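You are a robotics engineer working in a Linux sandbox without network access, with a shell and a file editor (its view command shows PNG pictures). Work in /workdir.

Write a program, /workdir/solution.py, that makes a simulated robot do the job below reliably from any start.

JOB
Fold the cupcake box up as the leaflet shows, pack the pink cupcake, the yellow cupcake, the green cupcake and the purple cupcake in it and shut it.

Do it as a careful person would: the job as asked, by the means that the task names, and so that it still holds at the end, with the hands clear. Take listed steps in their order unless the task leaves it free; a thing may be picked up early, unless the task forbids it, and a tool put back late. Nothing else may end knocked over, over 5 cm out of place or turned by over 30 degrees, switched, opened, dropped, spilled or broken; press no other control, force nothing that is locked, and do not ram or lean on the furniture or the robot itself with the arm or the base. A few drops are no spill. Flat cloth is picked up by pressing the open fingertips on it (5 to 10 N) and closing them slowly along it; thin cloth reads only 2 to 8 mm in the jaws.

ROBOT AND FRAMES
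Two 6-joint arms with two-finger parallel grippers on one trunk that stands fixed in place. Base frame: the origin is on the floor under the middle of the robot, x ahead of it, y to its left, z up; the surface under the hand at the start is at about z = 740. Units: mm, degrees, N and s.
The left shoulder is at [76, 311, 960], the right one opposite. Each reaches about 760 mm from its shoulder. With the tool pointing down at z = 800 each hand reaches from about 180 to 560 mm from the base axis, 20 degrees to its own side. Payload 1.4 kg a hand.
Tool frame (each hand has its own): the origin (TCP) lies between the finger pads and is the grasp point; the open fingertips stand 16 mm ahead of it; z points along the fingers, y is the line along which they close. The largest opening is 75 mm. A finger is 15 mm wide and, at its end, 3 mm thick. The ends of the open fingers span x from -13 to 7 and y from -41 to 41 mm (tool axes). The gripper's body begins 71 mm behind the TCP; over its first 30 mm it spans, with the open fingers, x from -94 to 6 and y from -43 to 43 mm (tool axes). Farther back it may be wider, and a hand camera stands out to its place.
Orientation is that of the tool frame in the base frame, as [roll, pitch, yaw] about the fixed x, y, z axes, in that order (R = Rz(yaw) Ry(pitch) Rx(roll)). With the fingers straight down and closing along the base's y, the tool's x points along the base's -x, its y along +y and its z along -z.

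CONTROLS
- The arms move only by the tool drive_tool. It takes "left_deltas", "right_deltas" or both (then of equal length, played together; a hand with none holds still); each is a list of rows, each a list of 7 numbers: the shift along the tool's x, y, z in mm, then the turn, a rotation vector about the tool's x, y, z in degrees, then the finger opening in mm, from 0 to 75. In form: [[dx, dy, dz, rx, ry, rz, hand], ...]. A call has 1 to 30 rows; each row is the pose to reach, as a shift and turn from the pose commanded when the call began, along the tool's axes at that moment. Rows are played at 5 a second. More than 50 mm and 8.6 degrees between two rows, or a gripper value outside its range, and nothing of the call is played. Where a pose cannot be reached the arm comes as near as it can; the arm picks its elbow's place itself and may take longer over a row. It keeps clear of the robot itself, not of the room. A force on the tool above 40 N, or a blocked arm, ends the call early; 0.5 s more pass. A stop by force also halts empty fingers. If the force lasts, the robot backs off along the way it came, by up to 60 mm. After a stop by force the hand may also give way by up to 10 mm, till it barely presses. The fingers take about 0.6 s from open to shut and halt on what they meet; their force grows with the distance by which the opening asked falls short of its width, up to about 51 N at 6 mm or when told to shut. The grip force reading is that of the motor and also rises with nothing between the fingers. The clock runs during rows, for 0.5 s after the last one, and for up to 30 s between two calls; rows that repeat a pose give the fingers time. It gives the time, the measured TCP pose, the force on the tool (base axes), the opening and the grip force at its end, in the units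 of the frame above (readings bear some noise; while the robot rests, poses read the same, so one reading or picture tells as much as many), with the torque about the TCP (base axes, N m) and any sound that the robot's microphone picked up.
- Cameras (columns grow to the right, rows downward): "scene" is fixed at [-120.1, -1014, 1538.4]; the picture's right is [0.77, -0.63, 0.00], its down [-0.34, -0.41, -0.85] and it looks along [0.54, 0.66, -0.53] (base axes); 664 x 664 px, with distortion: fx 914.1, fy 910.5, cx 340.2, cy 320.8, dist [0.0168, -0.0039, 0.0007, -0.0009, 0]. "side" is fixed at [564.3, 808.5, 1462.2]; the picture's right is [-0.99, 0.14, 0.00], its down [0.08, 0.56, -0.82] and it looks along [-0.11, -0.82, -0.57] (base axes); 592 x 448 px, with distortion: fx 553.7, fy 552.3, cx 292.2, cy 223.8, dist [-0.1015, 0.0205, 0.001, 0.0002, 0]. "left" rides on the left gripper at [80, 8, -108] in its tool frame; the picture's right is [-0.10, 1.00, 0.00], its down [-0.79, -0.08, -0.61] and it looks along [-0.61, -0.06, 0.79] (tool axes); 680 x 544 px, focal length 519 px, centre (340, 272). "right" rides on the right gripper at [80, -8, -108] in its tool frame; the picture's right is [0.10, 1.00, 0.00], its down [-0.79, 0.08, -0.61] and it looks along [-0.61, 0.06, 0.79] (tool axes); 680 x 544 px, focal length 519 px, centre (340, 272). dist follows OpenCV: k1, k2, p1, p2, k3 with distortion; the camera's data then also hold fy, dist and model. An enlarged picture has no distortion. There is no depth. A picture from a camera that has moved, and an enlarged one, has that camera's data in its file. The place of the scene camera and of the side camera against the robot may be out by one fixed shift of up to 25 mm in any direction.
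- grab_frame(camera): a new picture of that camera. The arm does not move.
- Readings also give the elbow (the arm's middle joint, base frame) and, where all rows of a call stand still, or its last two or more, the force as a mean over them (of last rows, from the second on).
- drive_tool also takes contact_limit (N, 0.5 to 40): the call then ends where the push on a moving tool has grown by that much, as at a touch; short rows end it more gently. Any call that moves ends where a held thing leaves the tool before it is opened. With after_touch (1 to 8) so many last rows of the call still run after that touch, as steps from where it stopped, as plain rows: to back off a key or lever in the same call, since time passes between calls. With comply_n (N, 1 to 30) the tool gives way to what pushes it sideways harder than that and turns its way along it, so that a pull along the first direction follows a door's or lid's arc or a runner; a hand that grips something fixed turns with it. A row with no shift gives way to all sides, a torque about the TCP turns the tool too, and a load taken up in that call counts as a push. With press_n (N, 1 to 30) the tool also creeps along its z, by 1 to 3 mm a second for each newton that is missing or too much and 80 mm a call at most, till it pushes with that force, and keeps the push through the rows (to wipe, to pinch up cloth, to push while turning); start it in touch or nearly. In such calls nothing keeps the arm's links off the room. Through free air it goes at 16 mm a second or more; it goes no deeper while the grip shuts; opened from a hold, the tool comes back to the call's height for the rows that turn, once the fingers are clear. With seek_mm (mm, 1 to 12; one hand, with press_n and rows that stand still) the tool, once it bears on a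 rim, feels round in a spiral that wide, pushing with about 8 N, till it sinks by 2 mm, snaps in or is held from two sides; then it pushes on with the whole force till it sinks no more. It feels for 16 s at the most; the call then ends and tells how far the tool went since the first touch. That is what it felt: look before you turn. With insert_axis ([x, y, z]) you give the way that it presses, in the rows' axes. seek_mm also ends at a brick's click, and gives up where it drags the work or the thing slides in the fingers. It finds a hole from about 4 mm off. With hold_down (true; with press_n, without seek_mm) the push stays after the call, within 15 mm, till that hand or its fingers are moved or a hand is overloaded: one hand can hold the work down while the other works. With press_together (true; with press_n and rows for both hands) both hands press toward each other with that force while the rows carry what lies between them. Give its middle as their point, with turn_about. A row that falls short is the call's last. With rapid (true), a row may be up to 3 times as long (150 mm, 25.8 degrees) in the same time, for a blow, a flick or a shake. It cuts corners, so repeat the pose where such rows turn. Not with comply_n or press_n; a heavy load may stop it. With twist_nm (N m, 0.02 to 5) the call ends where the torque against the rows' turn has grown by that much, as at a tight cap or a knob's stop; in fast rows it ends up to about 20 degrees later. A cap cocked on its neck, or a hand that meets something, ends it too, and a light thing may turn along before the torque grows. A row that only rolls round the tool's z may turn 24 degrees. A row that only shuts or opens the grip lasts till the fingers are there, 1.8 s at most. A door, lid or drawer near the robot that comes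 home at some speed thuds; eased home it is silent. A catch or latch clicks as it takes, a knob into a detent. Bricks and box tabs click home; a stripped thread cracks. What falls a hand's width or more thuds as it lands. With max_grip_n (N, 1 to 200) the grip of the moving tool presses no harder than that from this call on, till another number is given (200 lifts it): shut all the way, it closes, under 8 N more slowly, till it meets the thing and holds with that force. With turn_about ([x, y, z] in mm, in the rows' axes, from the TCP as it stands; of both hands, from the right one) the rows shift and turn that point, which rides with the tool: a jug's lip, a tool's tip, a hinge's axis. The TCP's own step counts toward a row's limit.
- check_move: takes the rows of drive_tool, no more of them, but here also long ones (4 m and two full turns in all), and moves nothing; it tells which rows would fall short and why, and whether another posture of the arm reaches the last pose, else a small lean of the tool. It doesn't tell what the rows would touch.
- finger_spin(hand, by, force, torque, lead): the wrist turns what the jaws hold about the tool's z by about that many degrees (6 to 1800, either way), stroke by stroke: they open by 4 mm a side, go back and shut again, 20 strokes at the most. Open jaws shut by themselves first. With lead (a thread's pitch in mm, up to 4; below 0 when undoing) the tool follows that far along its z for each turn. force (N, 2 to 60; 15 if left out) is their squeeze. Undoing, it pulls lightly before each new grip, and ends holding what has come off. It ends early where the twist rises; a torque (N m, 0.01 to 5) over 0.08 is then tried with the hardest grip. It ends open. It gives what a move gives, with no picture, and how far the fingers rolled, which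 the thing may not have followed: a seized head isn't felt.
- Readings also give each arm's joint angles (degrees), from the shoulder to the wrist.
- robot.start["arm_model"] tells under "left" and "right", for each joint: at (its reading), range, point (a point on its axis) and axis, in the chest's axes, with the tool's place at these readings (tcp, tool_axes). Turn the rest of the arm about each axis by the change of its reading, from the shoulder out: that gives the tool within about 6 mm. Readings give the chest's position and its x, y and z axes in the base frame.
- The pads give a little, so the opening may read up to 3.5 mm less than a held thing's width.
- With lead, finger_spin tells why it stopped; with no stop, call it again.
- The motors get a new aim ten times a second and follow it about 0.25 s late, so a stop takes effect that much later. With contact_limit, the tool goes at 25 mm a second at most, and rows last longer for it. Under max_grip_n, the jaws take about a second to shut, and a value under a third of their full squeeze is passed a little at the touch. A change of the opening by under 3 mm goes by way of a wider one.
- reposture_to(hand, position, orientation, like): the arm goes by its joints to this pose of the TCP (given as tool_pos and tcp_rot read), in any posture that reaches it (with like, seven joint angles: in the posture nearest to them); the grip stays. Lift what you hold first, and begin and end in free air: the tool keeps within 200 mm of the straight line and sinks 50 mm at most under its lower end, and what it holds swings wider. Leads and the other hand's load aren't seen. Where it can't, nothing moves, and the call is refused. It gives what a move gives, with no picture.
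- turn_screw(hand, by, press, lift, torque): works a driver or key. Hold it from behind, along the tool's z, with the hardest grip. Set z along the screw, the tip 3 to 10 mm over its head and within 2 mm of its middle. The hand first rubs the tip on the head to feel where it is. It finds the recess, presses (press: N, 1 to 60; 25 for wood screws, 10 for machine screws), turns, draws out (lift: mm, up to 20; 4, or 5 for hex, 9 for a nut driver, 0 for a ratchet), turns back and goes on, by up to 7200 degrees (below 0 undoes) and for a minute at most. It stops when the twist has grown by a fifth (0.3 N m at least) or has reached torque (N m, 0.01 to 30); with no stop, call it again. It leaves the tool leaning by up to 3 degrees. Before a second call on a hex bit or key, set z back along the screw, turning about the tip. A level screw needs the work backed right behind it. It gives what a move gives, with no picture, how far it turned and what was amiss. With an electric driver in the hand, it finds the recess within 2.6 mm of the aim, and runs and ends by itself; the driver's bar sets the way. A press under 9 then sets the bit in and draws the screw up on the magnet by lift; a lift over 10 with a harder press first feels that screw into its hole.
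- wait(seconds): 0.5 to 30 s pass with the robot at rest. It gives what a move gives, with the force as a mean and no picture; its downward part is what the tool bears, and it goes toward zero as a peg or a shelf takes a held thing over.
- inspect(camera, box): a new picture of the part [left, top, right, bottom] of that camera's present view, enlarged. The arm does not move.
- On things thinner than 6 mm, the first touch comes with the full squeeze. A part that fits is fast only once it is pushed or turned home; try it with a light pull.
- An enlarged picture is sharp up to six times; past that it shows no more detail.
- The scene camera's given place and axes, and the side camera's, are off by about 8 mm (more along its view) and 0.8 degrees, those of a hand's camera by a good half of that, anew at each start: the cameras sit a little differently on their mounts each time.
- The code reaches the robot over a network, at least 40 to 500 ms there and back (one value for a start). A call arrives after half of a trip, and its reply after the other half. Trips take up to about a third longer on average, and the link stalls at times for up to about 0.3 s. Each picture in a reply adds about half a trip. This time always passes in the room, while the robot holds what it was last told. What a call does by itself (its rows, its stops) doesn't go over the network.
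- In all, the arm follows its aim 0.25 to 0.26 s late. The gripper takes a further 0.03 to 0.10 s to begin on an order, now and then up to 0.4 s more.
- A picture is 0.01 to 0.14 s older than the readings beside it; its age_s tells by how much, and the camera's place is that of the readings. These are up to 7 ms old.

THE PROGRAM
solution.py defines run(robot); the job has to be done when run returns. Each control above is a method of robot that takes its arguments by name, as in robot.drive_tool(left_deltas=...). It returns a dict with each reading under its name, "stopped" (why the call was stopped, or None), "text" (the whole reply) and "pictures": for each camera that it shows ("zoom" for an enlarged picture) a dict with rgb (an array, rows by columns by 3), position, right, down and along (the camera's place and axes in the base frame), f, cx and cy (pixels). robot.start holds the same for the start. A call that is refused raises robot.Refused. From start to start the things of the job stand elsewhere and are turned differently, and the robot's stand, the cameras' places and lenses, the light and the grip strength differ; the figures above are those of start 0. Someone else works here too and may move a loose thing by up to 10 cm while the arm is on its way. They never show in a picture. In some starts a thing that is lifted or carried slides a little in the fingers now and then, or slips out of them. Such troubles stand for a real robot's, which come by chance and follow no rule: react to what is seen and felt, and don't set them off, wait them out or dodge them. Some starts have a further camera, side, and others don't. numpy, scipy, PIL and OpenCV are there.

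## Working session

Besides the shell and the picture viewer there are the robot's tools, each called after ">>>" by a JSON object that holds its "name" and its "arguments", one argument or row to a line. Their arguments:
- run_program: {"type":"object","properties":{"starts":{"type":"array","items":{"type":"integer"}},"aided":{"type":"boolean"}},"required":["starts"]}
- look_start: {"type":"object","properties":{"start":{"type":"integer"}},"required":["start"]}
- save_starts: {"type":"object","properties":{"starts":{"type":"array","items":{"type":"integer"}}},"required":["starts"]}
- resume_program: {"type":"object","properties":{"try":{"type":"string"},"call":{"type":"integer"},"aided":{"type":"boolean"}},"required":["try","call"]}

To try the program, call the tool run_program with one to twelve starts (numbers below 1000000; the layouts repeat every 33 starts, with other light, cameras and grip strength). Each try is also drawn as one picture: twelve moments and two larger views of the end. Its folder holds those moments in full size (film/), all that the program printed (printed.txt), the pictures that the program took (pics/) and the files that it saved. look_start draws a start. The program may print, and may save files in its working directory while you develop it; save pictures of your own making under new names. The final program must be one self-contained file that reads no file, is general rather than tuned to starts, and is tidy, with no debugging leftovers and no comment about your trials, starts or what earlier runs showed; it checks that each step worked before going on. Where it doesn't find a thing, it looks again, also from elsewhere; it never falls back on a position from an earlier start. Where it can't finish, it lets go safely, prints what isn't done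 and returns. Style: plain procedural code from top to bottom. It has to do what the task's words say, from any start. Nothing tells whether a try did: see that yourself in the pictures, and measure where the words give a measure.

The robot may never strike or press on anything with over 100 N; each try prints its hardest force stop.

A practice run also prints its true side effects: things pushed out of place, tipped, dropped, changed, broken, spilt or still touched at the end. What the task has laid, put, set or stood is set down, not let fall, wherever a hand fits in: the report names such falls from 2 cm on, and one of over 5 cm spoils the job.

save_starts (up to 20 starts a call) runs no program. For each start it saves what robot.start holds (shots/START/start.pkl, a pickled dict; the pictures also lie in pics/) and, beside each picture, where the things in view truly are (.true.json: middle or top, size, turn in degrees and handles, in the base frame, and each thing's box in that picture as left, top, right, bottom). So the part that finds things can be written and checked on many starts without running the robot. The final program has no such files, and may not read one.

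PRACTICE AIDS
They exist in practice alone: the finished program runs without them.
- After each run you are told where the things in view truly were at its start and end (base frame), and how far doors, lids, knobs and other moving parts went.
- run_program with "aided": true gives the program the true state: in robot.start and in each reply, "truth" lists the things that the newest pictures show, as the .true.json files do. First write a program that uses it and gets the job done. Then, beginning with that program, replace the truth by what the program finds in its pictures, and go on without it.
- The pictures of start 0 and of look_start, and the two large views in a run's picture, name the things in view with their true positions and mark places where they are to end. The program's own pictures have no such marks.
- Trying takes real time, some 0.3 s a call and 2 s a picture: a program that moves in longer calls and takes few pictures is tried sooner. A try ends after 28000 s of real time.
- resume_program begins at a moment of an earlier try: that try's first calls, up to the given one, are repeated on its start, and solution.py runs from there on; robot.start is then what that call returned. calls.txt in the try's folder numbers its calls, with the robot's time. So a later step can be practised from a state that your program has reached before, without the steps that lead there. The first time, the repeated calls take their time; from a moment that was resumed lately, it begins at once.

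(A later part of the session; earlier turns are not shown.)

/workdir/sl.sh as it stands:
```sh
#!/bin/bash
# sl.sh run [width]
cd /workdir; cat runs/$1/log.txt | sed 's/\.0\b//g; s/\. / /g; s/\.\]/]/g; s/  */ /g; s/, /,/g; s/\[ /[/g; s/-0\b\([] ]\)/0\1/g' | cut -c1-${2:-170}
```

```bash
cd /workdir; cat src/f_act.py
```

```text
# ---------------------------------------------------------------- motions at the box

GRIPS = [(slant, camera) for slant in (-22, -10, 5, 20, 35) for camera in (1, -1)]
LENGTH = {name: float(((panel["outline"] - panel["crease"]) @ panel["out"]).max()) for name, panel in PANELS.items()}


BOUNDS = {name: (panel["outline"].min(0) - UP * CARD / 2, panel["outline"].max(0) + UP * CARD / 2) for name, panel in PANELS.items()}
# Balls (tool x, y from the pad, z, radius) that cover a finger.
BLADE = np.array([[x, thick / 2, z, radius] for z, thick, radius in ((10, 4, 5), (0, 5, 5), (-10, 6, 5), (-20, 9, 6), (-31, 13, 7), (-44, 18, 9), (-60, 24, 12))
                  for x in np.linspace(6.5 - radius, z - 22.5 + 1.4 * radius, 2 + (10 - z) // 15)])


def box_state(move=np.eye(4), **changes):
    return move, {**BOX["angles"], **changes}


def clearance(motions, states, touched=(), phases=slice(None), cakes=()):
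    """How far the hand keeps off the cakes and off the box in each of its states; the fingers may meet the touched panels."""
    T, opening = stacked([motion[phases] for motion in motions])[:2]
    fingers = [(BLADE[:, :3] + Y * opening[..., None, None] / 2) * [1, side, 1] for side in (1, -1)]
    body = np.broadcast_to(HULL[:-1], opening.shape + HULL[:-1].shape)
    points = np.concatenate([body, *fingers], -2) @ np.swapaxes(T[..., :3, :3], -1, -2) + T[..., None, :3, 3]
    radii = np.r_[RADII[:len(HULL) - 1], BLADE[:, 3], BLADE[:, 3]]
    gaps = np.full(len(motions), 99.0)
    for cake in cakes:
        gaps = np.minimum(gaps, (np.linalg.norm(points - cake - UP * CAKE, axis=-1) - radii - CAKE).min((1, 2)))
    for move, angles in states:
        for name, (low, high) in BOUNDS.items():
            frame = move @ folded(name, angles)
            local = apply(inverse(frame), points)
            gap = np.linalg.norm(np.maximum(np.maximum(low - local, local - high), 0.0), axis=-1) - radii
            lying = frame[2, 2] > 0.98 and apply(frame, high)[2] < 15.0
            gaps = np.minimum(gaps, gap[..., :len(HULL) - 1 if lying or name in touched else None].min((1, 2)))
    return gaps


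def clear_of(motions, *states_and_limits):
    """The motions that keep off the box, or else those that come nearest to it."""
    gaps = clearance(motions, *states_and_limits)
    log("   best gap %.0f" % gaps.max()) if gaps.max() < 0 else None
    return [motion for motion, gap in zip(motions, gaps) if gap >= min(5.0, gaps.max() - 2.0)]


def crease_frame(name, angles=None):
    """A frame on a panel's crease: x is the way out when the panel lies flat, z the way that it folds."""
    panel = PANELS[name]
    frame = pose(np.stack([panel["out"], -panel["axis"], UP], 1), panel["crease"])
    return folded(panel["parent"], angles or BOX["angles"]) @ frame


def framed(frame, motion):
    return [moved(frame, phase) for phase in motion]


def ray(angle):
    return X * cos(angle) + UP * sin(angle)


def finger_step(point, lean, grip, opening, force=NO_FORCE, finger=1):
    """A step, in a crease's frame, with the end of the outer (1) or inner (-1) finger's pad at the point.

    The tool leans outwards; grip gives its slant along the crease, towards its camera, and the camera's side."""
    back, (slant, camera) = ray(90.0 - lean), grip
    T = tool(point + back * 6.5 * abs(sin(slant)), -back * cos(slant) - Y * camera * sin(slant), Y * camera)
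    sign = finger * np.sign(T[0, 1])
    return step(shift(-sign * opening / 2 * T[:3, 1]) @ T, opening, force, sign)


def rest_after(angle):
    """About where a crease springs back to after it was folded this far."""
    return 0.56 * angle - 6.0


def fold_motion(length, angle, top, grip):
    """Slips a finger under a raised flap, pinches it and turns it about its crease."""
    lean = float(np.clip(70.0 - angle, 90.0 - top, 45.0))
    back, level = ray(90.0 - lean), 90.0 - lean
    clearance = np.clip(length * sin(angle) / 3.0 - 1.0, 1.5, 4.0)
    held = min(20.0, (length * sin(angle) - 3.0 * sin(lean) - clearance) / cos(lean) / cos(level - angle))

    def fork(opening, offset=NO_FORCE):
        point = length * ray(angle) + 1.5 * ray(angle - 90.0) - back * held * cos(level - angle)
        return finger_step(point + offset, lean, grip, opening)

    def pinch(a, opening=0.0, force=0.0, lift=0.0):
        return finger_step((length - held) * ray(a) + opening / 2 * ray(a - 90.0) + UP * lift, 90.0 - a, grip, opening, -UP * force)

    rest = rest_after(top) + 10.0
    return [[fork(30.0, X * 22.0 + back * 50.0 + UP * 5.0), fork(30.0, X * 22.0 + back * 12.0)],
            [fork(30.0, X * 22.0), fork(30.0, -X)],
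            [fork(opening) for opening in (24.0, 18.0, 13.0, 9.0, 5.0, 0.0)],
            [pinch(a, force=4.0) for a in np.linspace(level, top, 5)],
            [pinch((top + rest) / 2, force=1.0), pinch(rest), pinch(rest, 36.0), pinch(rest, 36.0, lift=50.0)]]


def fold_task(name, top):
    frame = crease_frame(name) @ shift(-X * 6.0)
    motions = [framed(frame, fold_motion(LENGTH[name], BOX["angles"][name], top, grip)) for grip in GRIPS[:8]]
    return [clear_of(motions, [box_state(**{name: 0.0})])]


def straddle(grip, height, lean, opening, inside, force=NO_FORCE):
    """A step with the jaws astride the front wall, the inner finger this far inside it."""
    return finger_step(np.array([-inside - 3.0, 0.0, height]) + 3.0 * ray(-lean), lean, grip, opening, force, -1)


def seat_phases(grip):
    """The jaws close on both front walls; then they hold lightly and slide down, which puts the tabs into their slots."""
    return [[straddle(grip, 17.0, 0.0, 25.0, 23.5, -UP * 3.0), straddle(grip, 19.0, 0.0, 0.0, 3.3, -UP * 2.0)],
            [straddle(grip, 12.0, 0.0, 0.0, 3.3, -UP * 12.0), straddle(grip, 12.0, 0.0, 0.0, 3.3)],
            [straddle(grip, 12.0, 0.0, 25.0, 15.8), straddle(grip, 15.0, 0.0, OPEN, 60.0), straddle(grip, 90.0, 0.0, OPEN, 60.0)]]


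def roll_motion(angle, bend, grip):
    """Stands the front wall up and rolls the inner wall over the ears.

    While the two are in line, the inner finger does it; if the inner wall is bent over, the outer one stands the wall up."""
    def push(point, lean, opening, force=NO_FORCE):
        return finger_step(point + 3.0 * ray(-lean), lean, grip, opening, force, -1)

    def under(a, offset=NO_FORCE, force=0.0):
        return push(112.0 * ray(a) + 3.5 * ray(a - 90.0) - held * ray(40.0) + offset, 50.0, 0.0, force * ray(a + 90.0))

    def behind(a, offset=NO_FORCE, force=0.0):
        return finger_step(28.0 * ray(a) + 1.5 * ray(a - 90.0) + offset, 46.0, grip, OPEN, force * ray(a + 90.0))

    held = min(22.0, (112.0 * sin(angle) - 8.0) / sin(40.0))
    roll = [push(np.array([-3.0, 0.0, 55.0]) + 38.0 * ray(a), 42.0, opening, 3.5 * ray(a + 90.0) - X)
            for a, opening in ((120.0, 50.0), (150.0, 55.0), (178.0, 60.0))]
    if bend < 45.0 or angle < 35.0:
        start = [[under(angle, X * 25.0 + ray(40.0) * 40.0 + UP * 20.0)], [under(angle, X * 25.0), under(angle, -X * 2.0)]]
        work = [under(a, force=2.5) for a in np.linspace(angle, max(angle, 40.0), 3)[1:]]
        work += [push(92.0 * ray(a) + 1.5 * ray(a - 90.0), lean, opening, 2.5 * ray(a + 90.0))
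                 for a, lean, opening in ((56.0, 46.0, 0.0), (73.0, 42.0, 0.0), (90.0, 42.0, 45.0))] + roll
    else:
        start = [[behind(angle, X * 22.0 + ray(44.0) * 75.0)], [behind(angle, X * 15.0), behind(angle)]]
        work = [behind((angle + 90.0) / 2, force=3.0), behind(90.0, force=6.0), roll[-1]]
    down = [straddle(grip, *state, -UP * 6.0 - X) for state in ((48.0, 25.0, 46.0, 38.0), (35.0, 12.0, 42.0, 38.0), (16.0, 0.0, 42.0, 39.0))]
    return [*start, [], work, [], down, *seat_phases(grip)]


def roll_task():
    angles = BOX["angles"]
    motions = [framed(crease_frame("front"), roll_motion(angles["front"], angles["rim"] + angles["inner"], grip)) for grip in GRIPS[2:8]]
    return [motions, clear_of([motion for x in (-30, 0, 30) for y in (18, 28, 38) for motion in press_motions([x, y, CARD], -UP * 18.0, 0.35)], [box_state()])]


def seat_task():
    return [[framed(crease_frame("front"), [[straddle(grip, 90.0, 0.0, 60.0, 45.0)], [straddle(grip, 40.0, 0.0, 60.0, 45.0)], [], [], [],
                                            [straddle(grip, 18.0, 0.0, 50.0, 40.0)], *seat_phases(grip)]) for grip in GRIPS[2:8]]]


def squeeze_motion(length, angle, top, grip):
    """Folds a standing wall over: the inner finger holds the floor down while the outer one closes on the wall and presses it."""
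    inside = min(69.0 - length * cos(angle), 62.0)
    top = min(top, 125.0 + math.degrees(math.asin(min(1.0, (inside - 8.0) * cos(35.0) / length))))

    def thumb(lean, opening, offset=NO_FORCE, force=0.0):
        return finger_step(np.array([-inside, 0.0, CARD / 2]) + offset, -lean, grip, opening, -UP * force - X * 4.0 * (opening < 45.0), -1)

    def gap(a, lean):
        if a < 90.0 + lean:
            return (inside + length * cos(a)) * cos(lean) + length * sin(a) * sin(lean) + 1.5
        return (inside * sin(a) + 1.5 - 1.5 * cos(a)) / sin(a - lean)

    leans = {a: min(np.interp(a, [min(angle, 70.0), 112.0], [0.0, 35.0]), bearing([inside + 0.78 * length * cos(a), 0.78 * length * sin(a)]))
             for a in np.linspace(angle, top, 10)}
    return [[thumb(0.0, OPEN, X * 6.0 + UP * (length + 25.0)), thumb(0.0, OPEN, X * 6.0 + UP * 14.0)],
            [thumb(0.0, OPEN, UP * 8.0 - X * 2.0), thumb(0.0, OPEN), thumb(0.0, OPEN, force=18.0)], [],
            [thumb(lean, min(OPEN, gap(a, lean) - 1.5), force=18.0) for a, lean in leans.items()],
            [thumb(35.0, 50.0, force=13.0), thumb(10.0, OPEN, force=10.0), thumb(5.0, OPEN), thumb(5.0, OPEN, X * 15.0 + UP * (length + 25.0))]]


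def squeeze_task(name, top):
    """Folds a side wall or a wing over. A lid that is off the table is pressed down flat on the way."""
    flat = {"back": 0.0, "lid": 0.0}
    frame = crease_frame(name, flat)
    motions = [framed(frame, squeeze_motion(LENGTH[name], BOX["angles"][name], top, grip)) for grip in GRIPS[2:]]
    return [clear_of(motions, [box_state(**flat, **{name: 0.0})])]


def pinch_pose(point, way, slant, camera):
    """The tool reaching along way over a flat panel's edge, with its tips at the point and a finger on either face."""
    return tool(point, rot(UP * slant * camera) @ way, np.cross(UP, way) * camera)


def pinch_motion(poses, back=(), opening=40.0, aside=0.0, force=NO_FORCE):
    """Pinches a panel with the tool at the first pose, takes it through the rest (with a force) and back, and lets go.

    While it is free, the panel's edge stands aside along the tool's y."""
    first, last = (T @ shift(Y * aside) for T in (poses[0], [*poses, *back][-1]))
    return [[step(first @ shift(-UP * 50.0), opening)], [step(first, opening)], [step(poses[0], 0.0)],
            [step(T, 0.0, force * i / (len(poses) - 1)) for i, T in enumerate(poses)][1:],
            [step(T, 0.0) for T in back] + [step(last, opening), step(last @ shift(-UP * 50.0), opening)]]


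def wall_motion(wall, along, grip, moves, angles, undo, force):
    """Takes a standing wall by its top, and the box through these moves with the wall at these angles."""
    poses = [M @ folded(wall, {**BOX["angles"], wall: a}) @ wall_pinch(wall, along, *grip) for M, a in zip(moves, angles)]
    aside = apply(inverse(poses[0]) @ folded(wall, BOX["angles"]), tip_of(wall_pinch(wall, along, *grip, 5.0)))[1]
    return pinch_motion(poses, poses[::-1] if undo else (), aside=aside, force=force)


def wall_pinch(name, along, slant, camera, depth=20.0):
    panel = PANELS[name]
    middle = panel["crease"] + UP * (3.3 if name == "front" else 0.0)
    return pinch_pose(middle + panel["out"] * (LENGTH[name] - depth) + np.abs(panel["axis"]) * along, -panel["out"], slant, camera)


def walls_to_hold():
    """The walls by which the box can be taken."""
    angles = BOX["angles"]
    return [name for name in SIDES if 40.0 < angles[name] < 115.0] + ["front"] * (angles["inner"] > 70.0)


def wall_motions(walls, alongs, moves, unfold=0.0, undo=False, force=NO_FORCE):
    motions = []
    for wall in walls:
        angles = (90.0 if wall == "front" else 93.0 if BOX["angles"][wall] > 75.0 else 80.0) - np.linspace(0.0, unfold, len(moves))
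        motions += clear_of([wall_motion(wall, along, grip, moves, angles, undo, force) for along in alongs for grip in GRIPS],
                            [box_state()], [wall, "rim", "inner"] + ["left front ear", "right front ear"] * (wall == "front"), slice(3))
    return motions


def press_motions(point, force, along=0.0, leans=(14, 24, 34, 44)):
    """Ways to hold the card down at a point with the shut fingertips; the force leans by a share of the tool's lean."""
    motions = []
    for lean, way in [(0, 0)] + [(lean, way) for lean in leans for way in range(0, 360, 45)]:
        for roll in range(0, 360, 90):
            T = tool(point, -UP * cos(lean) - heading(way) * sin(lean), heading(way + roll))
            T = shift(UP * (np.abs(T[2, :2]) @ [6.5, 3.0])) @ T
            above = [step(shift(UP * height) @ T, 0.0) for height in (65.0, 35.0, 10.0)]
            push = force + heading(way) * force[2] * sin(lean * along)
            motions.append([above, [step(T, 0.0), step(T, 0.0, push)], [], [], [step(T, 0.0), above[0]]])
    return motions


def drag_motions(moves, points):
    """Ways to slide the flat card through these moves with the shut fingertips pressed on it at one of the points."""
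    motions = []
    for point in np.column_stack([points, np.full(len(points), CARD)]):
        path = np.array([apply(move, point) for move in moves])
        pulls = np.gradient(path, axis=0) * 4.0 * (len(path) - 1) / max(np.linalg.norm(np.diff(path, axis=0), axis=1).sum(), 10.0)
        if map_value("table", apply(place_pose(BOX["place"]), path)).min() > 12.0:
            for above, press, _, _, leave in press_motions(point, -UP * 7.0, leans=(16, 32)):
                work = [step(shift(spot - point) @ press[0][0], 0.0, pull - UP * 7.0) for spot, pull in zip(path, pulls)]
                motions.append([above, press, [], work, moved(shift(path[-1] - point), leave)])
    return motions


def rim_task(y, force):
    """Presses on the rolled wall's top, with the fingertips' long side across it."""
    motions = press_motions(np.array([0.0, y, 58.0]), -UP * force)
    return [[motion for motion in motions if abs(motion[1][0][0][1, 0]) > 0.7 and motion[1][0][0][2, 2] < -0.96]]


def hold_flat(name, top, sideways=0.0):
    """Ways to hold a flap on the table, clear of the rest of the box as it is tilted about the flap's crease."""
    panel = PANELS[name]
    point = panel["crease"] + panel["out"] * LENGTH[name] * 0.55 + UP * CARD / 2
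    points = [point + X * 45.0, point - X * 45.0] if name == "front" else [point]
    return clear_of([motion for point in points for motion in press_motions(point, -UP * 17.0 - panel["out"] * sideways, 0.35)],
                    tipped(name, top)[1::2])


def lift_motion(length, top, grip):
    """Lifts the edge of a flat part, length beyond the crease, by the friction of the shut tips pushing against it."""
    def at(angle, gap=0.0, height=0.0, push=0.0, down=0.0):
        return finger_step(ray(angle) * (length + 3.0 + gap) + UP * (height - 1.2), -14.0, grip, 0.0, -ray(angle) * push - UP * down)

    arc = [at(a, push=6.5) for a in np.linspace(0.0, top, 8)]
    leave = [at(top * 0.7, push=6.0), at(top * 0.35, push=4.0), at(top * 0.3), at(top * 0.3, 20.0), at(top * 0.3, 20.0, 40.0)]
    return [[at(0.0, 12.0, 50.0)], [at(0.0, 12.0), at(0.0, 12.0, down=5.0), at(0.0, push=8.5, down=5.0)], [], arc, leave]


def lever_task(name, top):
    """Breaks a side wall's crease: one hand holds the wall down, the other lifts the far edge of the flat card."""
    frame = crease_frame(name) @ turn(NO_FORCE, UP * 180.0)
    length = 2.0 * abs(PANELS[name]["crease"][0]) + LENGTH[name]
    return [[framed(frame, lift_motion(length, top, grip)) for grip in GRIPS[:8]],
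            hold_flat(name, top, 3.0)]


def tipped(name, top):
    """The states of the box while it is tilted about a flap's crease."""
    panel = PANELS[name]
    return [box_state(turn(panel["crease"], -panel["axis"] * a), **{name: a}) for a in np.linspace(0.0, top, 6)]


def tilt_task(name, top):
    """Breaks a flap's crease: one hand holds the flap down, the other lifts the box by a standing wall."""
    moves, side = [move for move, _ in tipped(name, top)], name in SIDES
    force = moves[-1][:3, :3] @ (PANELS[name]["out"] * 5.0 + UP * 2.0) * side
    motions = wall_motions(walls_to_hold(), (15, 35) if name == "front" else (-40, 40), moves, 0.7 * top * side, True, force)
    return [motions, hold_flat(name, top)]


def ear_task(name, top):
    """One hand pinches an ear from above and turns it inwards, the other keeps the box from turning along.

    The first time, that end of the box is lifted a little, so that the ear does not catch on the flat wall beside it."""
    panel, angle = PANELS[name], BOX["angles"][name]
    up, lift = PANELS[panel["parent"]]["out"], turn(-panel["out"] * 81.5, panel["axis"] * 3.5 * (angle < 60.0))
    states = [(angle, 0.0), *((a, np.clip(2.0 - a / 45.0, 0.3, 1.0)) for a in np.linspace(angle, top, 8)), ((top + 90.0) / 2, 0.3), (90.0, 0.0)]
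    motions = []
    for slant, camera in GRIPS:
        T = pinch_pose(panel["crease"] + panel["out"] * 42.0 + up * 4.0, -up, slant, camera)
        poses = [between(np.eye(4), lift, share) @ folded(name, {panel["parent"]: 94.0, name: a}) @ T for a, share in states]
        motions.append(pinch_motion(poses[:9], poses[9:], 30.0, force=-up * 1.5))
    places = [(0, 190), (0, 270)] if "front" in name or BOX["angles"]["front"] > 5.0 else [(0, -170), (-50 * up[0], -120), (0, -110)]
    return [clear_of(motions, [box_state()], [name], slice(3, 4)),
            clear_of([motion for x, y in places for motion in press_motions([x, y, CARD], -UP * 10.0)], [box_state()])]


def raise_task(top):
    """Breaks the back wall's crease: one hand holds the tray down, the other lifts the lid by its flap."""
    angles = [*np.linspace(BOX["angles"]["back"], top, 6), top * 0.7, rest_after(top)]
    motions = []
    for grip in GRIPS:
        poses = [folded("flap", {**BOX["angles"], "back": angle}) @ wall_pinch("flap", 0.0, *grip) for angle in angles]
        motions.append(pinch_motion(poses[:6], poses[6:], 30.0))
    return [motions, clear_of([motion for x in (-25, 25) for motion in press_motions([x, -10.0, CARD], -UP * 14.0, 0.35)], [box_state()])]


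def lid_point(back, lid, radius, off=0.0):
    """A point off the lid's outer face, in the frame of the back wall's crease."""
    return LENGTH["back"] * ray(back) + radius * ray(back + lid) + (1.5 + off) * ray(back + lid - 90.0)


def lid_step(back, lid, radius, lean, grip, force=0.0, off=0.0):
    push = force * ray(back + lid + 90.0) - X * 0.5 * (30.0 < lid < 70.0)
    return finger_step(lid_point(back, lid, radius, off) + 3.0 * ray(-lean), lean, grip, 0.0, push, -1)


def bend_motion(back, lid, grip):
    """The shut fingers slip under the lid's end, stand the back wall up against the ears and break the lid's crease."""
    def under(angle, offset=NO_FORCE, force=0.0):
        point = lid_point(angle, lid, LENGTH["lid"] + 1.5) + 7.0 * ray(-50.0) - held * ray(40.0) + offset
        return finger_step(point, 50.0, grip, 0.0, force * ray(angle + 90.0), -1)

    held = min(22.0, (lid_point(back, lid, LENGTH["lid"])[2] - 6.5) / sin(40.0))
    stand = [under(angle, force=0.8) for angle in np.linspace(back, max(back, 42.0 - lid), 3)[1:]]
    stand += [lid_step(*state, 130.0, 48.0, grip, force) for *state, force in ((65.0, lid, 1.0), (88.0, lid, 1.0), (90.0, 14.0, 2.3), (90.0, 26.0, 1.5))]
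    leave = [lid_step(*state, 130.0, 50.0, grip, 0.0, off) for *state, off in ((70.0, 16.0, 0.0), (50.0, 10.0, 0.0), (40.0, 6.0, 15.0))]
    return [[under(back, X * 25.0 + ray(40.0) * 40.0 + UP * 30.0)], [under(back, X * 25.0), under(back, -X * 2.0)], [],
            stand, leave + [step(shift(X * 40.0 + UP * 40.0) @ leave[-1][0], 0.0)]]


def bend_task():
    angles = BOX["angles"]
    holds = [motion for x in (-40, -20, 20, 40) for y in (-30, -15, 0) for motion in press_motions([x, y, CARD], -UP * 16.0, 0.35)]
    return [[framed(crease_frame("back"), bend_motion(angles["back"], angles["lid"], grip)) for grip in GRIPS[:8]],
            clear_of(holds, [box_state(back=90.0, lid=12.0)])]


def tuck_states(flap):
    """The lid's and its flap's angle while the flap is tucked in, and the force that the flap then takes."""
    states = [(61.0, flap), (63.0, (2.0 * flap + 108.0) / 3.0), (65.0, (flap + 216.0) / 3.0), (67.0, 108.0), (74.0, 106.0), (81.0, 104.0)]
    return [(lid, angle, min(5.0, (angle - flap) / 11.0)) for lid, angle in states]


def shut_motion(back, lid, flap, grip):
    """The shut fingers push the lid over; then one stays on it while the other backs the box up against the tucking hand."""
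    def astride(angle, forward=0.0, down=1.2, behind=3.5, height=43.0):
        point = lid_point(90.0, angle, 55.0) + X * 2.0
        span = X * behind + UP * height - point
        return finger_step(point, bearing([span[0], -span[2]]), grip, np.linalg.norm(span), -X * forward - UP * down, -1)

    near = lid_step(back, lid, 130.0, 50.0, grip, off=25.0)
    over = [lid_step(max(back, 62.0), lid + 3.0, 110.0, 50.0, grip, 0.7), lid_step(max(back, 76.0), lid + 10.0, 80.0, 48.0, grip, 0.9),
            lid_step(90.0, max(lid + 10.0, 28.0), 65.0, 45.0, grip, 1.2), lid_step(90.0, max(lid, 56.0), 55.0, 20.0, grip, 1.5)]
    return [[step(shift(X * 30.0 + UP * 50.0) @ near[0], 0.0)], [near, lid_step(back, lid, 130.0, 50.0, grip, off=4.0)],
            over + [astride(57.0, 0.8, 1.2, 16.0, 66.0), astride(58.0, 0.8, 1.2, 14.0), astride(58.0, 0.8)],
            [astride(angle, 0.8 + 0.6 * force * sin(angle + bent - 90.0)) for angle, bent, force in tuck_states(flap)] + [astride(83.0, 0.5, 4.0)],
            [astride(85.0, 0.0, 5.0, 15.0), astride(85.0, 0.0, 0.0, 15.0), step(shift(UP * 60.0) @ astride(85.0, behind=15.0)[0], OPEN)]]


def tuck_motion(flap, grip):
    """The shut fingers back the front wall up while the lid comes over, and then push the lid's flap in behind it."""
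    def at(point, force=NO_FORCE):
        return finger_step(point + X * 3.0, 40.0, grip, 0.0, force, -1)

    def on_flap(lid, angle, force=0.0, off=0.0):
        root = X * (LENGTH["lid"] * sin(lid) - 163.0) + UP * (LENGTH["back"] + LENGTH["lid"] * cos(lid))
        return at(root + 30.0 * ray(90.0 - lid - angle) + (1.5 + off) * ray(180.0 - lid - angle), force * ray(-lid - angle))

    return [[at(X * 40.0 + UP * 100.0), at(X * 15.0 + UP * 42.0)], [at(X * 1.5 + UP * 42.0)],
            [at(X * 45.0 + UP * 50.0), at(X * 55.0 + UP * 150.0), on_flap(58.0, flap, off=18.0)],
            [on_flap(*state) for state in tuck_states(flap)] + [at(X * 3.0 + UP * 70.0)],
            [at(X * 45.0 + UP * 110.0)]]


def shut_task():
    back, lid, flap = (BOX["angles"][name] for name in ("back", "lid", "flap"))
    return [[framed(crease_frame("back"), shut_motion(back, lid, flap, grip)) for grip in GRIPS[:8]],
            [framed(crease_frame("front"), tuck_motion(flap, grip)) for grip in GRIPS[:8]]]


# ---------------------------------------------------------------- carrying the motions out

def hold_still(robot, seconds):
    while seconds >= 0.5:
        robot.wait(seconds=min(seconds, 30.0))
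        seconds -= 30.0


def make_way(robot, hand):
    if ARM[hand]["watches"] is None:
        park(robot, hand)


def lowest(T, opening):
    return apply(T, [[x, side * (opening / 2 + y), 16.0] for x in (-6.5, 6.5) for y in (0.0, 3.0) for side in (-1, 1)])[:, 2].min()


def feel_table(robot, hand, target):
    """Touches the table below a step. Returns how much higher the arm's readings put it than it is."""
    T, opening, _, finger = target
    if map_value("table", tip_of(T)[None])[0] < 25.0:
        return 0.0
    T = shift(UP * (TABLE_Z - lowest(T, opening))) @ T
    drive(robot, hand, [step(shift(UP * 8.0) @ T, opening)], 0.3)
    drive(robot, hand, [step(T, opening, -UP * 5.0, finger)], 0.12, rest=1); log("   felt %.1f" % (lowest(tool_pose(hand), opening) - TABLE_Z))
    return float(np.clip(lowest(tool_pose(hand), opening) - TABLE_Z + 0.7, -6.0, 6.0))


def perform(robot, task, hold=0.0, pace=0.5, early=False, feel=False):
    """Does a task: the worker comes near, takes hold, works and leaves, while the helper, if any, holds the box down.

    With early the helper lets go first; with feel the worker feels for the table before it slips under the card."""
    hand, (above, near, take, work, leave, *alone), *help = prepare(task)
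    helper = OTHER[hand]
    make_way(robot, helper)
    if help:
        make_way(robot, hand)
        travel(robot, helper, help[0][0][0])
        drive(robot, helper, help[0][0][1:], 0.6)
        drive(robot, helper, help[0][1], 0.2); say("hold", helper)
    travel(robot, hand, above[0])
    drive(robot, hand, above[1:], 0.6)
    if feel:
        lift = shift(UP * feel_table(robot, hand, near[0]))
        near, take, work = (moved(lift, phase) for phase in (near, take, work))
    drive(robot, hand, near, 0.18); say("near", hand)
    if take:
        drive(robot, hand, take, 0.2, rest=3); say("take", hand)
    drive_together(robot, {hand: work, helper: help[0][3]} if help and help[0][3] else {hand: work}, pace); say("work", hand, *[helper] * len(help))
    hold_still(robot, hold)
    if early:
        drive(robot, hand, leave[:1], rest=2)
        drive(robot, helper, help[0][4], 0.3)
    drive(robot, hand, leave, 0.5); say("left", hand)
    if help and not early:
        drive(robot, helper, help[0][4], 0.3)
    for steps, squeeze in zip(alone, (200, 200, 8, 200)):
        make_way(robot, helper)
        drive(robot, hand, steps, 0.25, rest=4, max_grip_n=squeeze); say("alone", hand)
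    park(robot, hand)


def shut_lid(robot, task):
    hand, (above, near, over, follow, press), (beside, back_up, reach, tuck, away) = prepare(task)
    helper = OTHER[hand]
    make_way(robot, hand)
    travel(robot, helper, beside[0])
    drive(robot, helper, beside[1:] + back_up, 0.25); say("hold", helper)
    travel(robot, hand, above[0])
    drive(robot, hand, near + over, 0.22); say("over", hand)
    if (tip_of(tool_pose(hand)) - tip_of(over[-1][0]))[2] > 7.5:
        drive(robot, hand, over[-2::-1] + near[::-1], 0.22)
        raise Trouble("the lid does not go down")
    drive(robot, helper, reach, 0.4); say("reach", helper)
    drive_together(robot, {hand: follow, helper: tuck}, 0.15); say("tuck", hand, helper)
    drive(robot, helper, away, 0.4)
    drive(robot, hand, press, 0.2); say("press", hand)


def carry_tasks(way):
    """Tasks that take the box some of this way, the best first: by a wall that stands, or else by pressing on the card."""
    here = BOX["place"]
    for share in (1.0, 0.7, 0.5, 0.3):
        parts = [way * share]
        if not walls_to_hold() and np.linalg.norm(way[:2]) > 25.0:
            parts.append(way * share * [1, 1, 0])
        for part in parts:
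            moves = [inverse(place_pose(here)) @ place_pose(here + part * t) for t in np.linspace(0, 1, 7)]
            if walls_to_hold():
                yield part, [wall_motions(walls_to_hold(), (-35, 35), moves)]
            elif abs(part[2]) < 3.0:
                yield part, [drag_motions(moves, [(0, 30)])]
            else:
                yield part, [drag_motions(moves, [(50, -110), (-50, -110), (0, -165)]), drag_motions(moves, [(50, 110), (-50, 110), (0, 200), (0, 275)])]
                yield part, [drag_motions(moves, [(105 * side, y) for y in (-110, 0, 110)]) for side in (-1, 1)]


def carry(robot, goal, tolerance):
    """Slides the box to a place, in several goes if need be."""
    for goes in range(5):
        way = goal - BOX["place"]
        way[2] = wrap(way[2])
        if way_length(way, 0.0) < tolerance:
            return
        for part, task in carry_tasks(way):
            if all(task) and best_way([stacked(motions) for motions in task], place_pose(BOX["place"]), SIDE)[0] > 2.0:
                break
        else:
            if goes:
                return
            raise Trouble("the box cannot be moved that way")
        perform(robot, task, pace=0.5 if walls_to_hold() else 0.35)
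        BOX["place"] = BOX["place"] + part; wanted = BOX["place"]
        look(robot); log("   carried", len(task), BOX["place"].round(), "for", wanted.round())
        tolerance += 30.0
```

```bash
cd /workdir; ./sl.sh 089_start1 220 | sed -n '/== squeeze_task/,$p' | grep -v "^ place\|carried" | head -130
```

```text
== squeeze_task ('left side',155) t527
 way left [19] margin 16
near t540 l [-102 -39 32] e [-1 -2 1] F [1 1 -1] w40 
take t542 l [-81 -35 40] e [0 4 5] F [1 1 -2] w2 box(406,-108,741,-123 t0) ls=79 
work t544 l [-84 -38 39] e [5 8 5] F [-1 -2 -3] w2 box(360,-16,742,-122 t0) 
left t545 l [-117 -62 76] e [-1 2 -1] F [0 -3 1] w40 box(360,-17,741,-121 t0) ls=58 
look n17 c220 t552 
 way left [2] margin 14
near t565 l [-75 -1 2] e [0 0 -2] F [0 -1 -17] w75 
work t570 l [-44 0 10] e [1 1 0] F [6 1 -18] w23 box(361,-16,741,-121 t0) lbe=-3 ls=136 lfe=-3 
left t585 l [-90 -4 80] e [-1 -2 -5] F [0 1 1] w75 box(361,-16,741,-122 t0) lbe=-1 ls=81 lfe=-1 
look n18 c231 t589 
== squeeze_task ('left side',172) t589
 way left [2] margin 15
near t604 l [-55 -5 2] e [1 -2 -2] F [-2 3 -17] w75 
work t611 l [-44 -2 9] e [-8 0 1] F [2 -1 -17] w25 box(358,-22,741,-121 t0) lbe=-9 ls=139 lfe=-9 
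left t626 l [-80 -3 81] e [0 -1 -4] F [0 0 0] w75 box(357,-24,741,-121 t0) lbe=-1 ls=82 lfe=0 
look n19 c243 t630 
== squeeze_task ('right side',155) t630
 way left [21] margin 16
near t642 l [-85 -37 38] e [1 1 2] F [0 0 0] w39 
take t644 l [-73 -36 38] e [-2 1 3] F [1 0 -1] w2 box(360,-20,742,-121 t0) rs=54 ls=93 
work t647 l [-76 -36 38] e [-1 -1 3] F [1 0 0] w2 box(393,-46,742,-92 t0) 
left t648 l [-84 -44 80] e [-2 -1 -4] F [1 0 0] w40 box(393,-46,741,-92 t0) ls=82 
look n20 c253 t653 
 way right [5] margin 15
near t669 r [80 -6 3] e [5 -5 -2] F [-2 0 -19] w75 
 ODD ['stopped in row 6 (right hand): the force on the tool passed its limit at 40 N (the readings are from after the stop); the commanded pose is now the measured one']
TROUBLE an arm was held up: stopped in row 6 (right hand): the force on the tool passed its limit at 40 N (the readings are from after the stop); the commanded pose is now the measured one
state t671 l [-321 -159 307] e [0 0 0] F [0 -1 0] w75 r [72 -3 9] e [0 0 0] F [-1 0 0] w62 box(394,-45,741,-92 t0) rs=64 
anchor t676 l [-317 -159 307] e [0 0 0] F [1 0 1] w75 box(395,-41,741,-92 t0) rs=55 
anchor t682 r [250 -41 338] e [0 0 0] F [0 0 -1] w75 
look n21 c266 t682 
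== squeeze_task ('right side',172) t682
 way left [29] margin 16
near t695 l [-86 34 39] e [2 -1 3] F [0 0 -1] w40 
take t696 l [-77 32 37] e [-1 0 3] F [1 0 1] w2 box(396,-39,742,-93 t0) ls=92 
work t699 l [-77 32 39] e [-1 4 4] F [1 -1 0] w2 box(359,-85,741,-77 t0) 
left t700 l [-87 19 79] e [-3 -1 -6] F [0 0 1] w40 ls=82 
look n22 c276 t706 
 way right [3] margin 14
near t721 r [75 -1 2] e [2 -1 -1] F [-1 1 -19] w75 
work t726 r [46 -3 9] e [3 -2 -1] F [-6 0 -19] w22 box(359,-86,741,-76 t0) rs=136 rbe=-4 rfe=-4 
left t741 r [89 -3 82] e [0 -2 -3] F [0 -2 1] w75 box(359,-84,741,-76 t0) rs=81 rbe=-1 rfe=-1 
look n23 c287 t746 
== squeeze_task ('left side',172) t746
 way right [2] margin 16
near t761 r [80 -35 37] e [-2 0 1] F [0 1 -1] w40 
take t762 r [72 -36 36] e [0 0 1] F [0 1 0] w2 box(360,-84,741,-77 t0) rs=93 
work t767 r [75 -37 36] e [-2 1 1] F [1 -1 0] w2 box(430,-243,742,-32 t0) 
left t769 r [82 -45 83] e [-3 1 -2] F [-1 0 0] w40 box(430,-243,741,-32 t0) rs=81 
look n24 c299 t776 
 way right [0] margin 10
near t792 r [-61 -5 3] e [-8 -6 -4] F [0 1 -18] w75 box(429,-243,741,-32 t0) 
work t799 r [-47 -6 10] e [-18 -7 0] F [3 -1 -17] w28 box(430,-243,741,-31 t0) lbe=-6 ls=138 lfe=-6 
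left t814 r [-77 -2 86] e [-1 -1 -2] F [-1 0 1] w75 box(437,-244,741,-31 t0) lbe=-1 ls=82 lfe=0 
look n25 c311 t818 
== squeeze_task ('left side',172) t818
 way right [0] margin 10
near t833 r [-59 -5 4] e [-6 -6 -3] F [1 0 -20] w75 
work t839 r [-48 -6 10] e [-19 -7 0] F [2 0 -17] w28 lbe=-5 ls=137 lfe=-5 
left t855 r [-72 -1 88] e [1 0 -1] F [0 -1 0] w74 box(443,-244,741,-30 t0) lbe=-1 ls=82 lfe=0 
look n26 c322 t858 
== squeeze_task ('left side',172) t858
 way right [0] margin 9
near t873 r [-58 -4 3] e [-5 -5 -3] F [0 -1 -18] w74 
work t879 r [-49 -4 10] e [-14 -6 -1] F [2 1 -18] w28 box(450,-248,741,-29 t0) lbe=-4 ls=136 lfe=-4 
left t895 r [-80 0 87] e [-1 -1 -1] F [0 0 1] w75 box(454,-248,741,-29 t0) lbe=-1 ls=82 lfe=-1 
look n27 c333 t898 
== squeeze_task ('left side',172) t898
 way right [0] margin 9
near t913 r [-60 -2 4] e [-7 -4 -3] F [0 0 -19] w75 
work t918 r [-48 -5 10] e [-19 -6 0] F [2 0 -18] w28 box(455,-248,741,-29 t0) lbe=-6 ls=138 lfe=-6 
left t934 r [-75 0 84] e [-1 0 -4] F [-1 1 0] w75 box(461,-248,741,-28 t0) lbe=-1 ls=82 lfe=0 
look n28 c344 t937 
== squeeze_task ('left side',172) t937
 way right [0] margin 9
near t952 r [-59 -3 4] e [-6 -4 -3] F [1 0 -20] w75 
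 ODD ['stopped in row 20 (right hand): the held thing left the tool; the commanded pose is now the measured one']
TROUBLE an arm was held up: stopped in row 20 (right hand): the held thing left the tool; the commanded pose is now the measured one
state t957 l [-385 386 325] e [0 0 0] F [1 0 0] w75 r [-62 0 32] e [0 0 0] F [0 0 -3] w29 box(474,-252,741,-27 t0) ls=107 
anchor t962 l [-372 434 325] e [0 0 0] F [0 0 0] w75 box(498,-271,741,-21 t0) ls=83 
anchor t967 r [-56 -77 311] e [-1 0 0] F [1 -1 1] w75 
 fit q0.83 ['flap'] moved 48
look n29 c363 t978 
== squeeze_task ('left side',172) t978
 way right [20] margin 12
near t998 r [-85 -33 37] e [1 0 2] F [0 1 0] w40 
take t1000 r [-76 -34 36] e [-1 1 1] F [2 1 0] w2 box(498,-269,742,-21 t0) ls=93 
work t1005 r [-80 -34 37] e [3 3 2] F [1 -1 0] w2 box(434,-362,742,28 t0) 
left t1006 r [-90 -38 82] e [0 3 -3] F [0 0 0] w40 box(434,-362,741,28 t0) ls=83 
look n30 c376 t1016 
 way right [1] margin 10
near t1032 r [-58 8 3] e [-6 7 -4] F [0 0 -18] w74 
work t1038 r [-49 7 10] e [-20 6 0] F [3 0 -17] w28 box(435,-361,741,28 t0) lbe=-6 ls=138 lfe=-6 
left t1053 r [-76 3 87] e [-1 0 -2] F [-2 0 0] w75 box(441,-360,741,29 t0) lbe=-1 ls=83 lfe=0 
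look n31 c387 T~4(-0) t1058 
== squeeze_task ('left side',172) t1058
 way right [3] margin 10
near t1075 r [-59 8 3] e [-7 7 -4] F [0 -2 -19] w75 
work t1081 r [-48 8 10] e [-19 7 0] F [2 0 -18] w28 box(442,-359,741,29 t0) lbe=-13 ls=141 lfe=-13 
left t1097 r [-73 4 85] e [0 0 -3] F [0 1 1] w75 box(448,-359,741,29 t0) lbe=-2 ls=83 lfe=-2 
look n32 c398 T~4(-0) t1102 
== squeeze_task ('left side',172) t1102
 way right [3] margin 10
near t1119 r [-59 7 3] e [-6 5 -4] F [-1 -1 -19] w75 
work t1124 r [-47 6 11] e [-19 5 0] F [2 0 -19] w28 box(448,-358,741,29 t0) lbe=-14 ls=142 lfe=-15 
left t1140 r [-74 3 87] e [-1 -1 -2] F [0 1 1] w75 box(454,-357,741,30 t0) lbe=-4 ls=84 lfe=-4 
look n33 c409 T~5(-0) t1145 
== squeeze_task ('left side',172) t1145
 way right [1] margin 16
near t1158 r [86 -32 37] e [0 2 1] F [1 -1 0] w40 
take t1160 r [71 -34 36] e [6 0 1] F [-2 1 -1] w2 box(462,-353,741,30 t0) rs=94 
work t1162 r [74 -32 36] e [-2 0 1] F [1 -1 0] w2 box(467,-370,742,43 t0) rs=92 
left t1163 r [85 -15 79] e [0 -2 -3] F [-1 1 1] w40 box(468,-370,741,43 t0) rs=81 
look n34 c419 T~4(-0) t1168 
 way right [1] margin 3
near t1184 r [-58 9 2] e [-5 8 -4] F [0 -1 -20] w75 
work t1191 r [-40 7 12] e [-12 6 2] F [2 -1 -19] w29 box(468,-369,741,43 t0) lbe=-22 ls=146 lfe=-22 
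left t1206 r [-72 5 85] e [-1 0 -3] F [0 -1 1] w74 box(473,-369,741,44 t0) lbe=-11 ls=88 lfe=-11 
look n35 c431 T~4(-0) t1211 
== squeeze_task ('right side',172) t1211
 way right [1] margin 16
near t1225 r [85 -33 37] e [0 1 2] F [1 -1 1] w40 
take t1227 r [73 -33 33] e [1 0 -2] F [0 1 0] w2 box(475,-367,741,43 t0) rs=93 
work t1232 r [76 -31 33] e [-4 -1 -2] F [0 0 0] w2 box(471,-332,742,88 t0) 
left t1233 r [84 -14 81] e [-3 -3 -1] F [0 3 1] w40 box(471,-332,741,88 t0) rs=81 
look n36 c441 T~4(-0) t1236 
 way right [1] margin 16
near t1247 r [84 -33 37] e [-1 1 1] F [1 -1 -1] w40 
```

```bash
cd /workdir; cat src/c_arm.py
```

```text
# ---------------------------------------------------------------- moving the arms

STIFFNESS = np.array([80.0, 80.0, 80.0, 10.0, 10.0, 10.0])  # N m per radian
OPEN = 75.0
NO_FORCE = np.zeros(3)
ROLLS = np.array([rot(UP * angle) for angle in range(-120, 121, 20)])
ARM = {}
CAMERAS = {}  # the first picture of each camera


class Trouble(Exception):
    """A step did not go as it should."""


def step(T, opening, force=NO_FORCE, finger=0.0):
    """A tool pose and opening, with the force to exert at the tips' middle or (finger +-1) at one tip."""
    return T, float(opening), np.asarray(force, float), float(finger)


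def moved(B, steps):
    return [step(B @ T, opening, B[:3, :3] @ force, finger) for T, opening, force, finger in steps]


def read_pose(reading, hand):
    R = Rotation.from_euler("xyz", reading[hand + "_tcp_rot"], degrees=True).as_matrix()
    return pose(R, reading[hand + "_tool_pos"])


def camera_pose(picture):
    return pose(np.stack([picture["right"], picture["down"], picture["along"]], 1), picture["position"])


def start_arms(robot):
    CAMERAS.update(robot.start["pictures"])
    for hand in SIDE:
        T = read_pose(robot.start, hand)
        mount = inverse(T) @ camera_pose(CAMERAS[hand])
        ARM[hand] = {"aim": T, "step": step(T, OPEN), "reading": robot.start, "offsets": np.zeros(6),
                     "base": np.eye(4), "given mount": mount, "mount": mount, "fingers": None, "watches": None, "adrift": False}


def joints_at(hand, T):
    return joint_angles(hand, inverse(ARM[hand]["base"]) @ T)


def corrected(hand, T):
    """The true pose for a pose as it is read."""
    return ARM[hand]["base"] @ chain(hand, joint_angles(hand, T) + ARM[hand]["offsets"])[0]


# Balls (tool x, y, z) that cover the camera and the gripper, and the radii of these and of the arm's balls.
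HULL = np.array([[88.0, 0.0, -118.0], [-44.0, 0.0, -115.0], [-80.0, 55.0, -80.0], [-80.0, -55.0, -80.0],
                 [-5.0, 35.0, -80.0], [-5.0, -35.0, -80.0], [-12.0, 0.0, -40.0]])
RADII = np.array([28.0, 42.0, 20.0, 20.0, 16.0, 16.0, 22.0, 58.0, 42.0, 48.0, 36.0, 42.0, 58.0, 42.0])


def arm_balls(hand, q):
    """The middles of the balls that cover an arm, from the hand to the shoulder."""
    T, points, axes = chain(hand, q)
    root, elbow, wrist, swivel = (points[..., i, :] for i in range(1, 5))
    knee = elbow * 0.75 + wrist * 0.25 + np.cross(wrist - elbow, axes[..., 2, :]) * 0.18
    links = [swivel + 38.0 * SIDE[hand] * axes[..., 4, :], swivel, wrist * 1.05 - elbow * 0.05, (wrist + knee) / 2,
             knee, elbow, elbow * 0.6 + root * 0.4]
    hull = HULL @ np.swapaxes(T[..., :3, :3], -1, -2) + T[..., None, :3, 3]
    return np.concatenate([hull, np.stack(links, -2)], -2)


def joint_margin(hand, q):
    """How far joint angles are from their limits (degrees), and the arm from the robot's shoulder plate (in 2 mm)."""
    balls = arm_balls(hand, q)[..., :10, :]
    plate = np.hypot(np.maximum(balls[..., 0] - 165.0, 0.0), np.maximum(balls[..., 2] - 920.0, 0.0)) - RADII[:10]
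    return np.minimum(np.minimum(q - LOW, HIGH - q).min(-1), np.minimum(q[..., 2] - 26.0, plate.min(-1)) / 2)


def reach_margin(hand, T):
    q = joints_at(hand, T)
    return np.minimum(joint_margin(hand, q), (arm_balls(hand, q)[..., 2] - RADII - TABLE_Z).min(-1))


def arms_gap(left, right):
    """The least distance between the arms, for two sets of their balls."""
    distances = np.linalg.norm(left.reshape(-1, len(RADII), 1, 1, 3) - right.reshape(-1, len(RADII), 3), axis=-1)
    return (distances - RADII[:, None, None] - RADII).min()


def tool_pose(hand):
    return corrected(hand, read_pose(ARM[hand]["reading"], hand))


def jaw_gap(hand):
    return ARM[hand]["reading"][hand + "_opening"]


def give(hand, target):
    """How far each joint gives way under the force of a step (or of arrays of steps)."""
    T, opening, force, finger = target
    T, points, axes = chain(hand, joints_at(hand, T))
    contact = tip_of(T) + T[..., :3, 1] * np.asarray(finger * opening / 2)[..., None]
    return np.degrees((np.cross(axes, contact[..., None, :] - points) * force[..., None, :]).sum(-1) / 1000.0 / STIFFNESS)


def aim_for(hand, target):
    """The pose to command: the joints are springs, so a force is asked for by aiming beyond the contact."""
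    return chain(hand, joints_at(hand, target[0]) + give(hand, target) - ARM[hand]["offsets"])[0]


def blend(a, b, t):
    return step(between(a[0], b[0], t), *(u * (1 - t) + v * t for u, v in zip(a[1:], b[1:])))


def stay_clear(robot, hand, others):
    """Swings a hand that only watches further out, if it is in the way of these poses of the other."""
    if ARM[hand]["watches"] is not None:
        balls = arm_balls(hand, joint_angles(hand, ARM[hand]["aim"]))
        if arms_gap(balls, arm_balls(OTHER[hand], joint_angles(OTHER[hand], others))) < 50.0:
            spot = np.array([140.0, 540.0 * SIDE[hand], 1000.0])
            travel(robot, hand, step(tool(spot, -UP, shoulder(hand) - spot), OPEN))
            ARM[hand]["watches"] = spot


def drive_together(robot, plans, pace=1.0, rest=0, **options):
    """Takes each hand through its steps; pace 1 is as fast as rows may go, and rest rows follow at the end."""
    rows = [{hand: (ARM[hand]["aim"], ARM[hand]["step"]) for hand in plans}]
    for targets in zip(*plans.values()):
        last = rows[-1]
        moves = [inverse(last[hand][0]) @ aim_for(hand, target) for hand, target in zip(plans, targets)]
        size = max(max(np.linalg.norm(D[:3, 3]) / 42.0, np.linalg.norm(rot_vector(D[:3, :3])) / 7.2) for D in moves)
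        count = math.ceil(max(size, 0.01) / pace)
        for i in range(count):
            steps = {hand: blend(last[hand][1], target, (i + 1) / count) for hand, target in zip(plans, targets)}
            rows.append({hand: (aim_for(hand, steps[hand]), steps[hand]) for hand in plans})
    rows += [rows[-1]] * rest
    for hand in plans:
        stay_clear(robot, OTHER[hand], np.array([row[hand][0] for row in rows]))
    for first in range(1, len(rows), 24):
        part = rows[first:first + 24]
        for hand in plans:
            deltas = [(inverse(ARM[hand]["aim"]) @ row[hand][0], row[hand][1][1]) for row in part]
            options[hand + "_deltas"] = [[*D[:3, 3].tolist(), *rot_vector(D[:3, :3]).tolist(), opening] for D, opening in deltas]
            ARM[hand]["aim"], ARM[hand]["step"] = part[-1][hand]
            ARM[hand]["watches"] = None
        try:
            reading = robot.drive_tool(**options)
        except robot.Refused as refusal:
            reading = {**robot.wait(seconds=0.5), "stopped": str(refusal)}
        for arm in ARM.values():
            arm["reading"] = reading
        BOX["clicks"] += reading["text"].count("click")
        if reading["stopped"] or "would meet" in reading["text"] or "out of reach" in reading["text"]:
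            for hand, arm in ARM.items():
                arm["aim"], arm["step"], arm["adrift"] = read_pose(reading, hand), step(tool_pose(hand), arm["step"][1]), True
            raise Trouble("an arm was held up: %s" % (reading["stopped"] or "it fell short"))


def drive(robot, hand, steps, pace=1.0, rest=0, **options):
    drive_together(robot, {hand: steps}, pace, rest, **options)


def raised(hand, T, height):
    """The pose with its tips at least this high, turned as far as the joints' limits demand."""
    for _ in range(3):
        T = shift(UP * max(0.0, TABLE_Z + height - tip_of(T)[2])) @ T
        T = ARM[hand]["base"] @ chain(hand, np.clip(joints_at(hand, T), LOW + [6, 6, 26, 6, 6, 6], HIGH - 6.0))[0]
    return T


def route(hand, start, end, height):
    """Poses from start up to a height, across by the joints, and to above end."""
    a, b = (joints_at(hand, raised(hand, T, height)) for T in (start, end))
    count = max(1, math.ceil(np.abs(b - a).max() / 20.0))
    return [raised(hand, ARM[hand]["base"] @ chain(hand, a + (b - a) * i / count)[0], height) for i in range(count + 1)]


def travel(robot, hand, target):
    T, opening = ARM[hand]["step"][:2]
    poses = route(hand, T, target[0], max(120.0, box_points(BOX["angles"])[:, 2].max() + 45.0))
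    drive(robot, hand, [step(poses[0], opening)] + [step(P, target[1]) for P in poses[1:]] + [target])


def aimed(hand, eye, target):
    """Tool poses whose camera stands at the eye and sees the target just above the gap between the fingers."""
    along = unit(target - eye)
    right = unit(np.cross(X + UP, along))
    return pose(np.stack([right, np.cross(along, right), along], 1) @ ROLLS @ rot(-X * 14.0), eye) @ inverse(ARM[hand]["mount"])


def parked(hand, target, shunned=()):
    """A high pose on the hand's own side that looks at the target and hides little around it from the fixed cameras.

    Its camera keeps away from the shunned places."""
    poses = np.vstack([aimed(hand, np.array([x, y * SIDE[hand], z]), target)
                       for x in (210.0, 280.0, 350.0, 420.0, 490.0) for y in (320.0, 400.0, 480.0, 560.0) for z in (1060.0, 1120.0, 1180.0)])
    poses = poses[np.argsort(-reach_margin(hand, poses))[:200]]
    balls, tips = arm_balls(hand, joints_at(hand, poses)), tip_of(poses)
    merit = 40.0 * np.minimum(reach_margin(hand, poses), 6.0) + 0.5 * tips[:, 2] + 3.5 * np.minimum(tips[:, 2], TABLE_Z + 270.0)
    merit += 1.5 * np.minimum(tips[:, 1] * SIDE[hand], 340.0)
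    around = target + [[x, y, 0.0] for x in (-140.0, -50.0, 50.0, 140.0) for y in (-140.0, -50.0, 50.0, 140.0)]
    for camera in CAMERAS.keys() - ARM.keys():
        sights = np.array([unit(CAMERAS[camera]["position"] - point) for point in around])
        gaps = np.linalg.norm(np.cross(balls[:, :, None] - around, sights), axis=-1) - RADII[:, None]
        merit += 5.0 * gaps.min(1).clip(-10.0, 40.0).mean(-1)
    for eye in shunned:
        merit += 2.0 * np.linalg.norm((poses @ ARM[hand]["mount"])[:, :3, 3] - eye, axis=1).clip(max=200.0)
    return raised(hand, poses[merit.argmax()], 0.0)


def anchor(robot, hand):
    """After a stop the commanded pose is known only roughly: commands it anew, with the hand in free air."""
    arm, T = ARM[hand], ARM[hand]["aim"]
    try:
        reading = robot.reposture_to(hand=hand, position=T[:3, 3].tolist(), like=list(arm["reading"][hand + "_joint angles"]),
                                     orientation=Rotation.from_matrix(T[:3, :3]).as_euler("xyz", degrees=True).tolist())
    except robot.Refused as refusal:
        print("The %s arm keeps its pose:" % hand, refusal)
    else:
        arm["reading"], arm["adrift"] = reading, False; say("anchor", hand)


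def park(robot, hand, target=None, shunned=()):
    """Takes a hand out of the way, where it looks at the target, or else at the box."""
    if target is None:
        target = apply(place_pose(BOX["place"]), box_points(BOX["angles"]).mean(0))
    if shunned or ARM[hand]["watches"] is None or np.linalg.norm(ARM[hand]["watches"] - target) > 70.0:
        travel(robot, hand, step(parked(hand, target, shunned), OPEN))
        ARM[hand]["watches"] = target
    if ARM[hand]["adrift"]:
        anchor(robot, hand)
```

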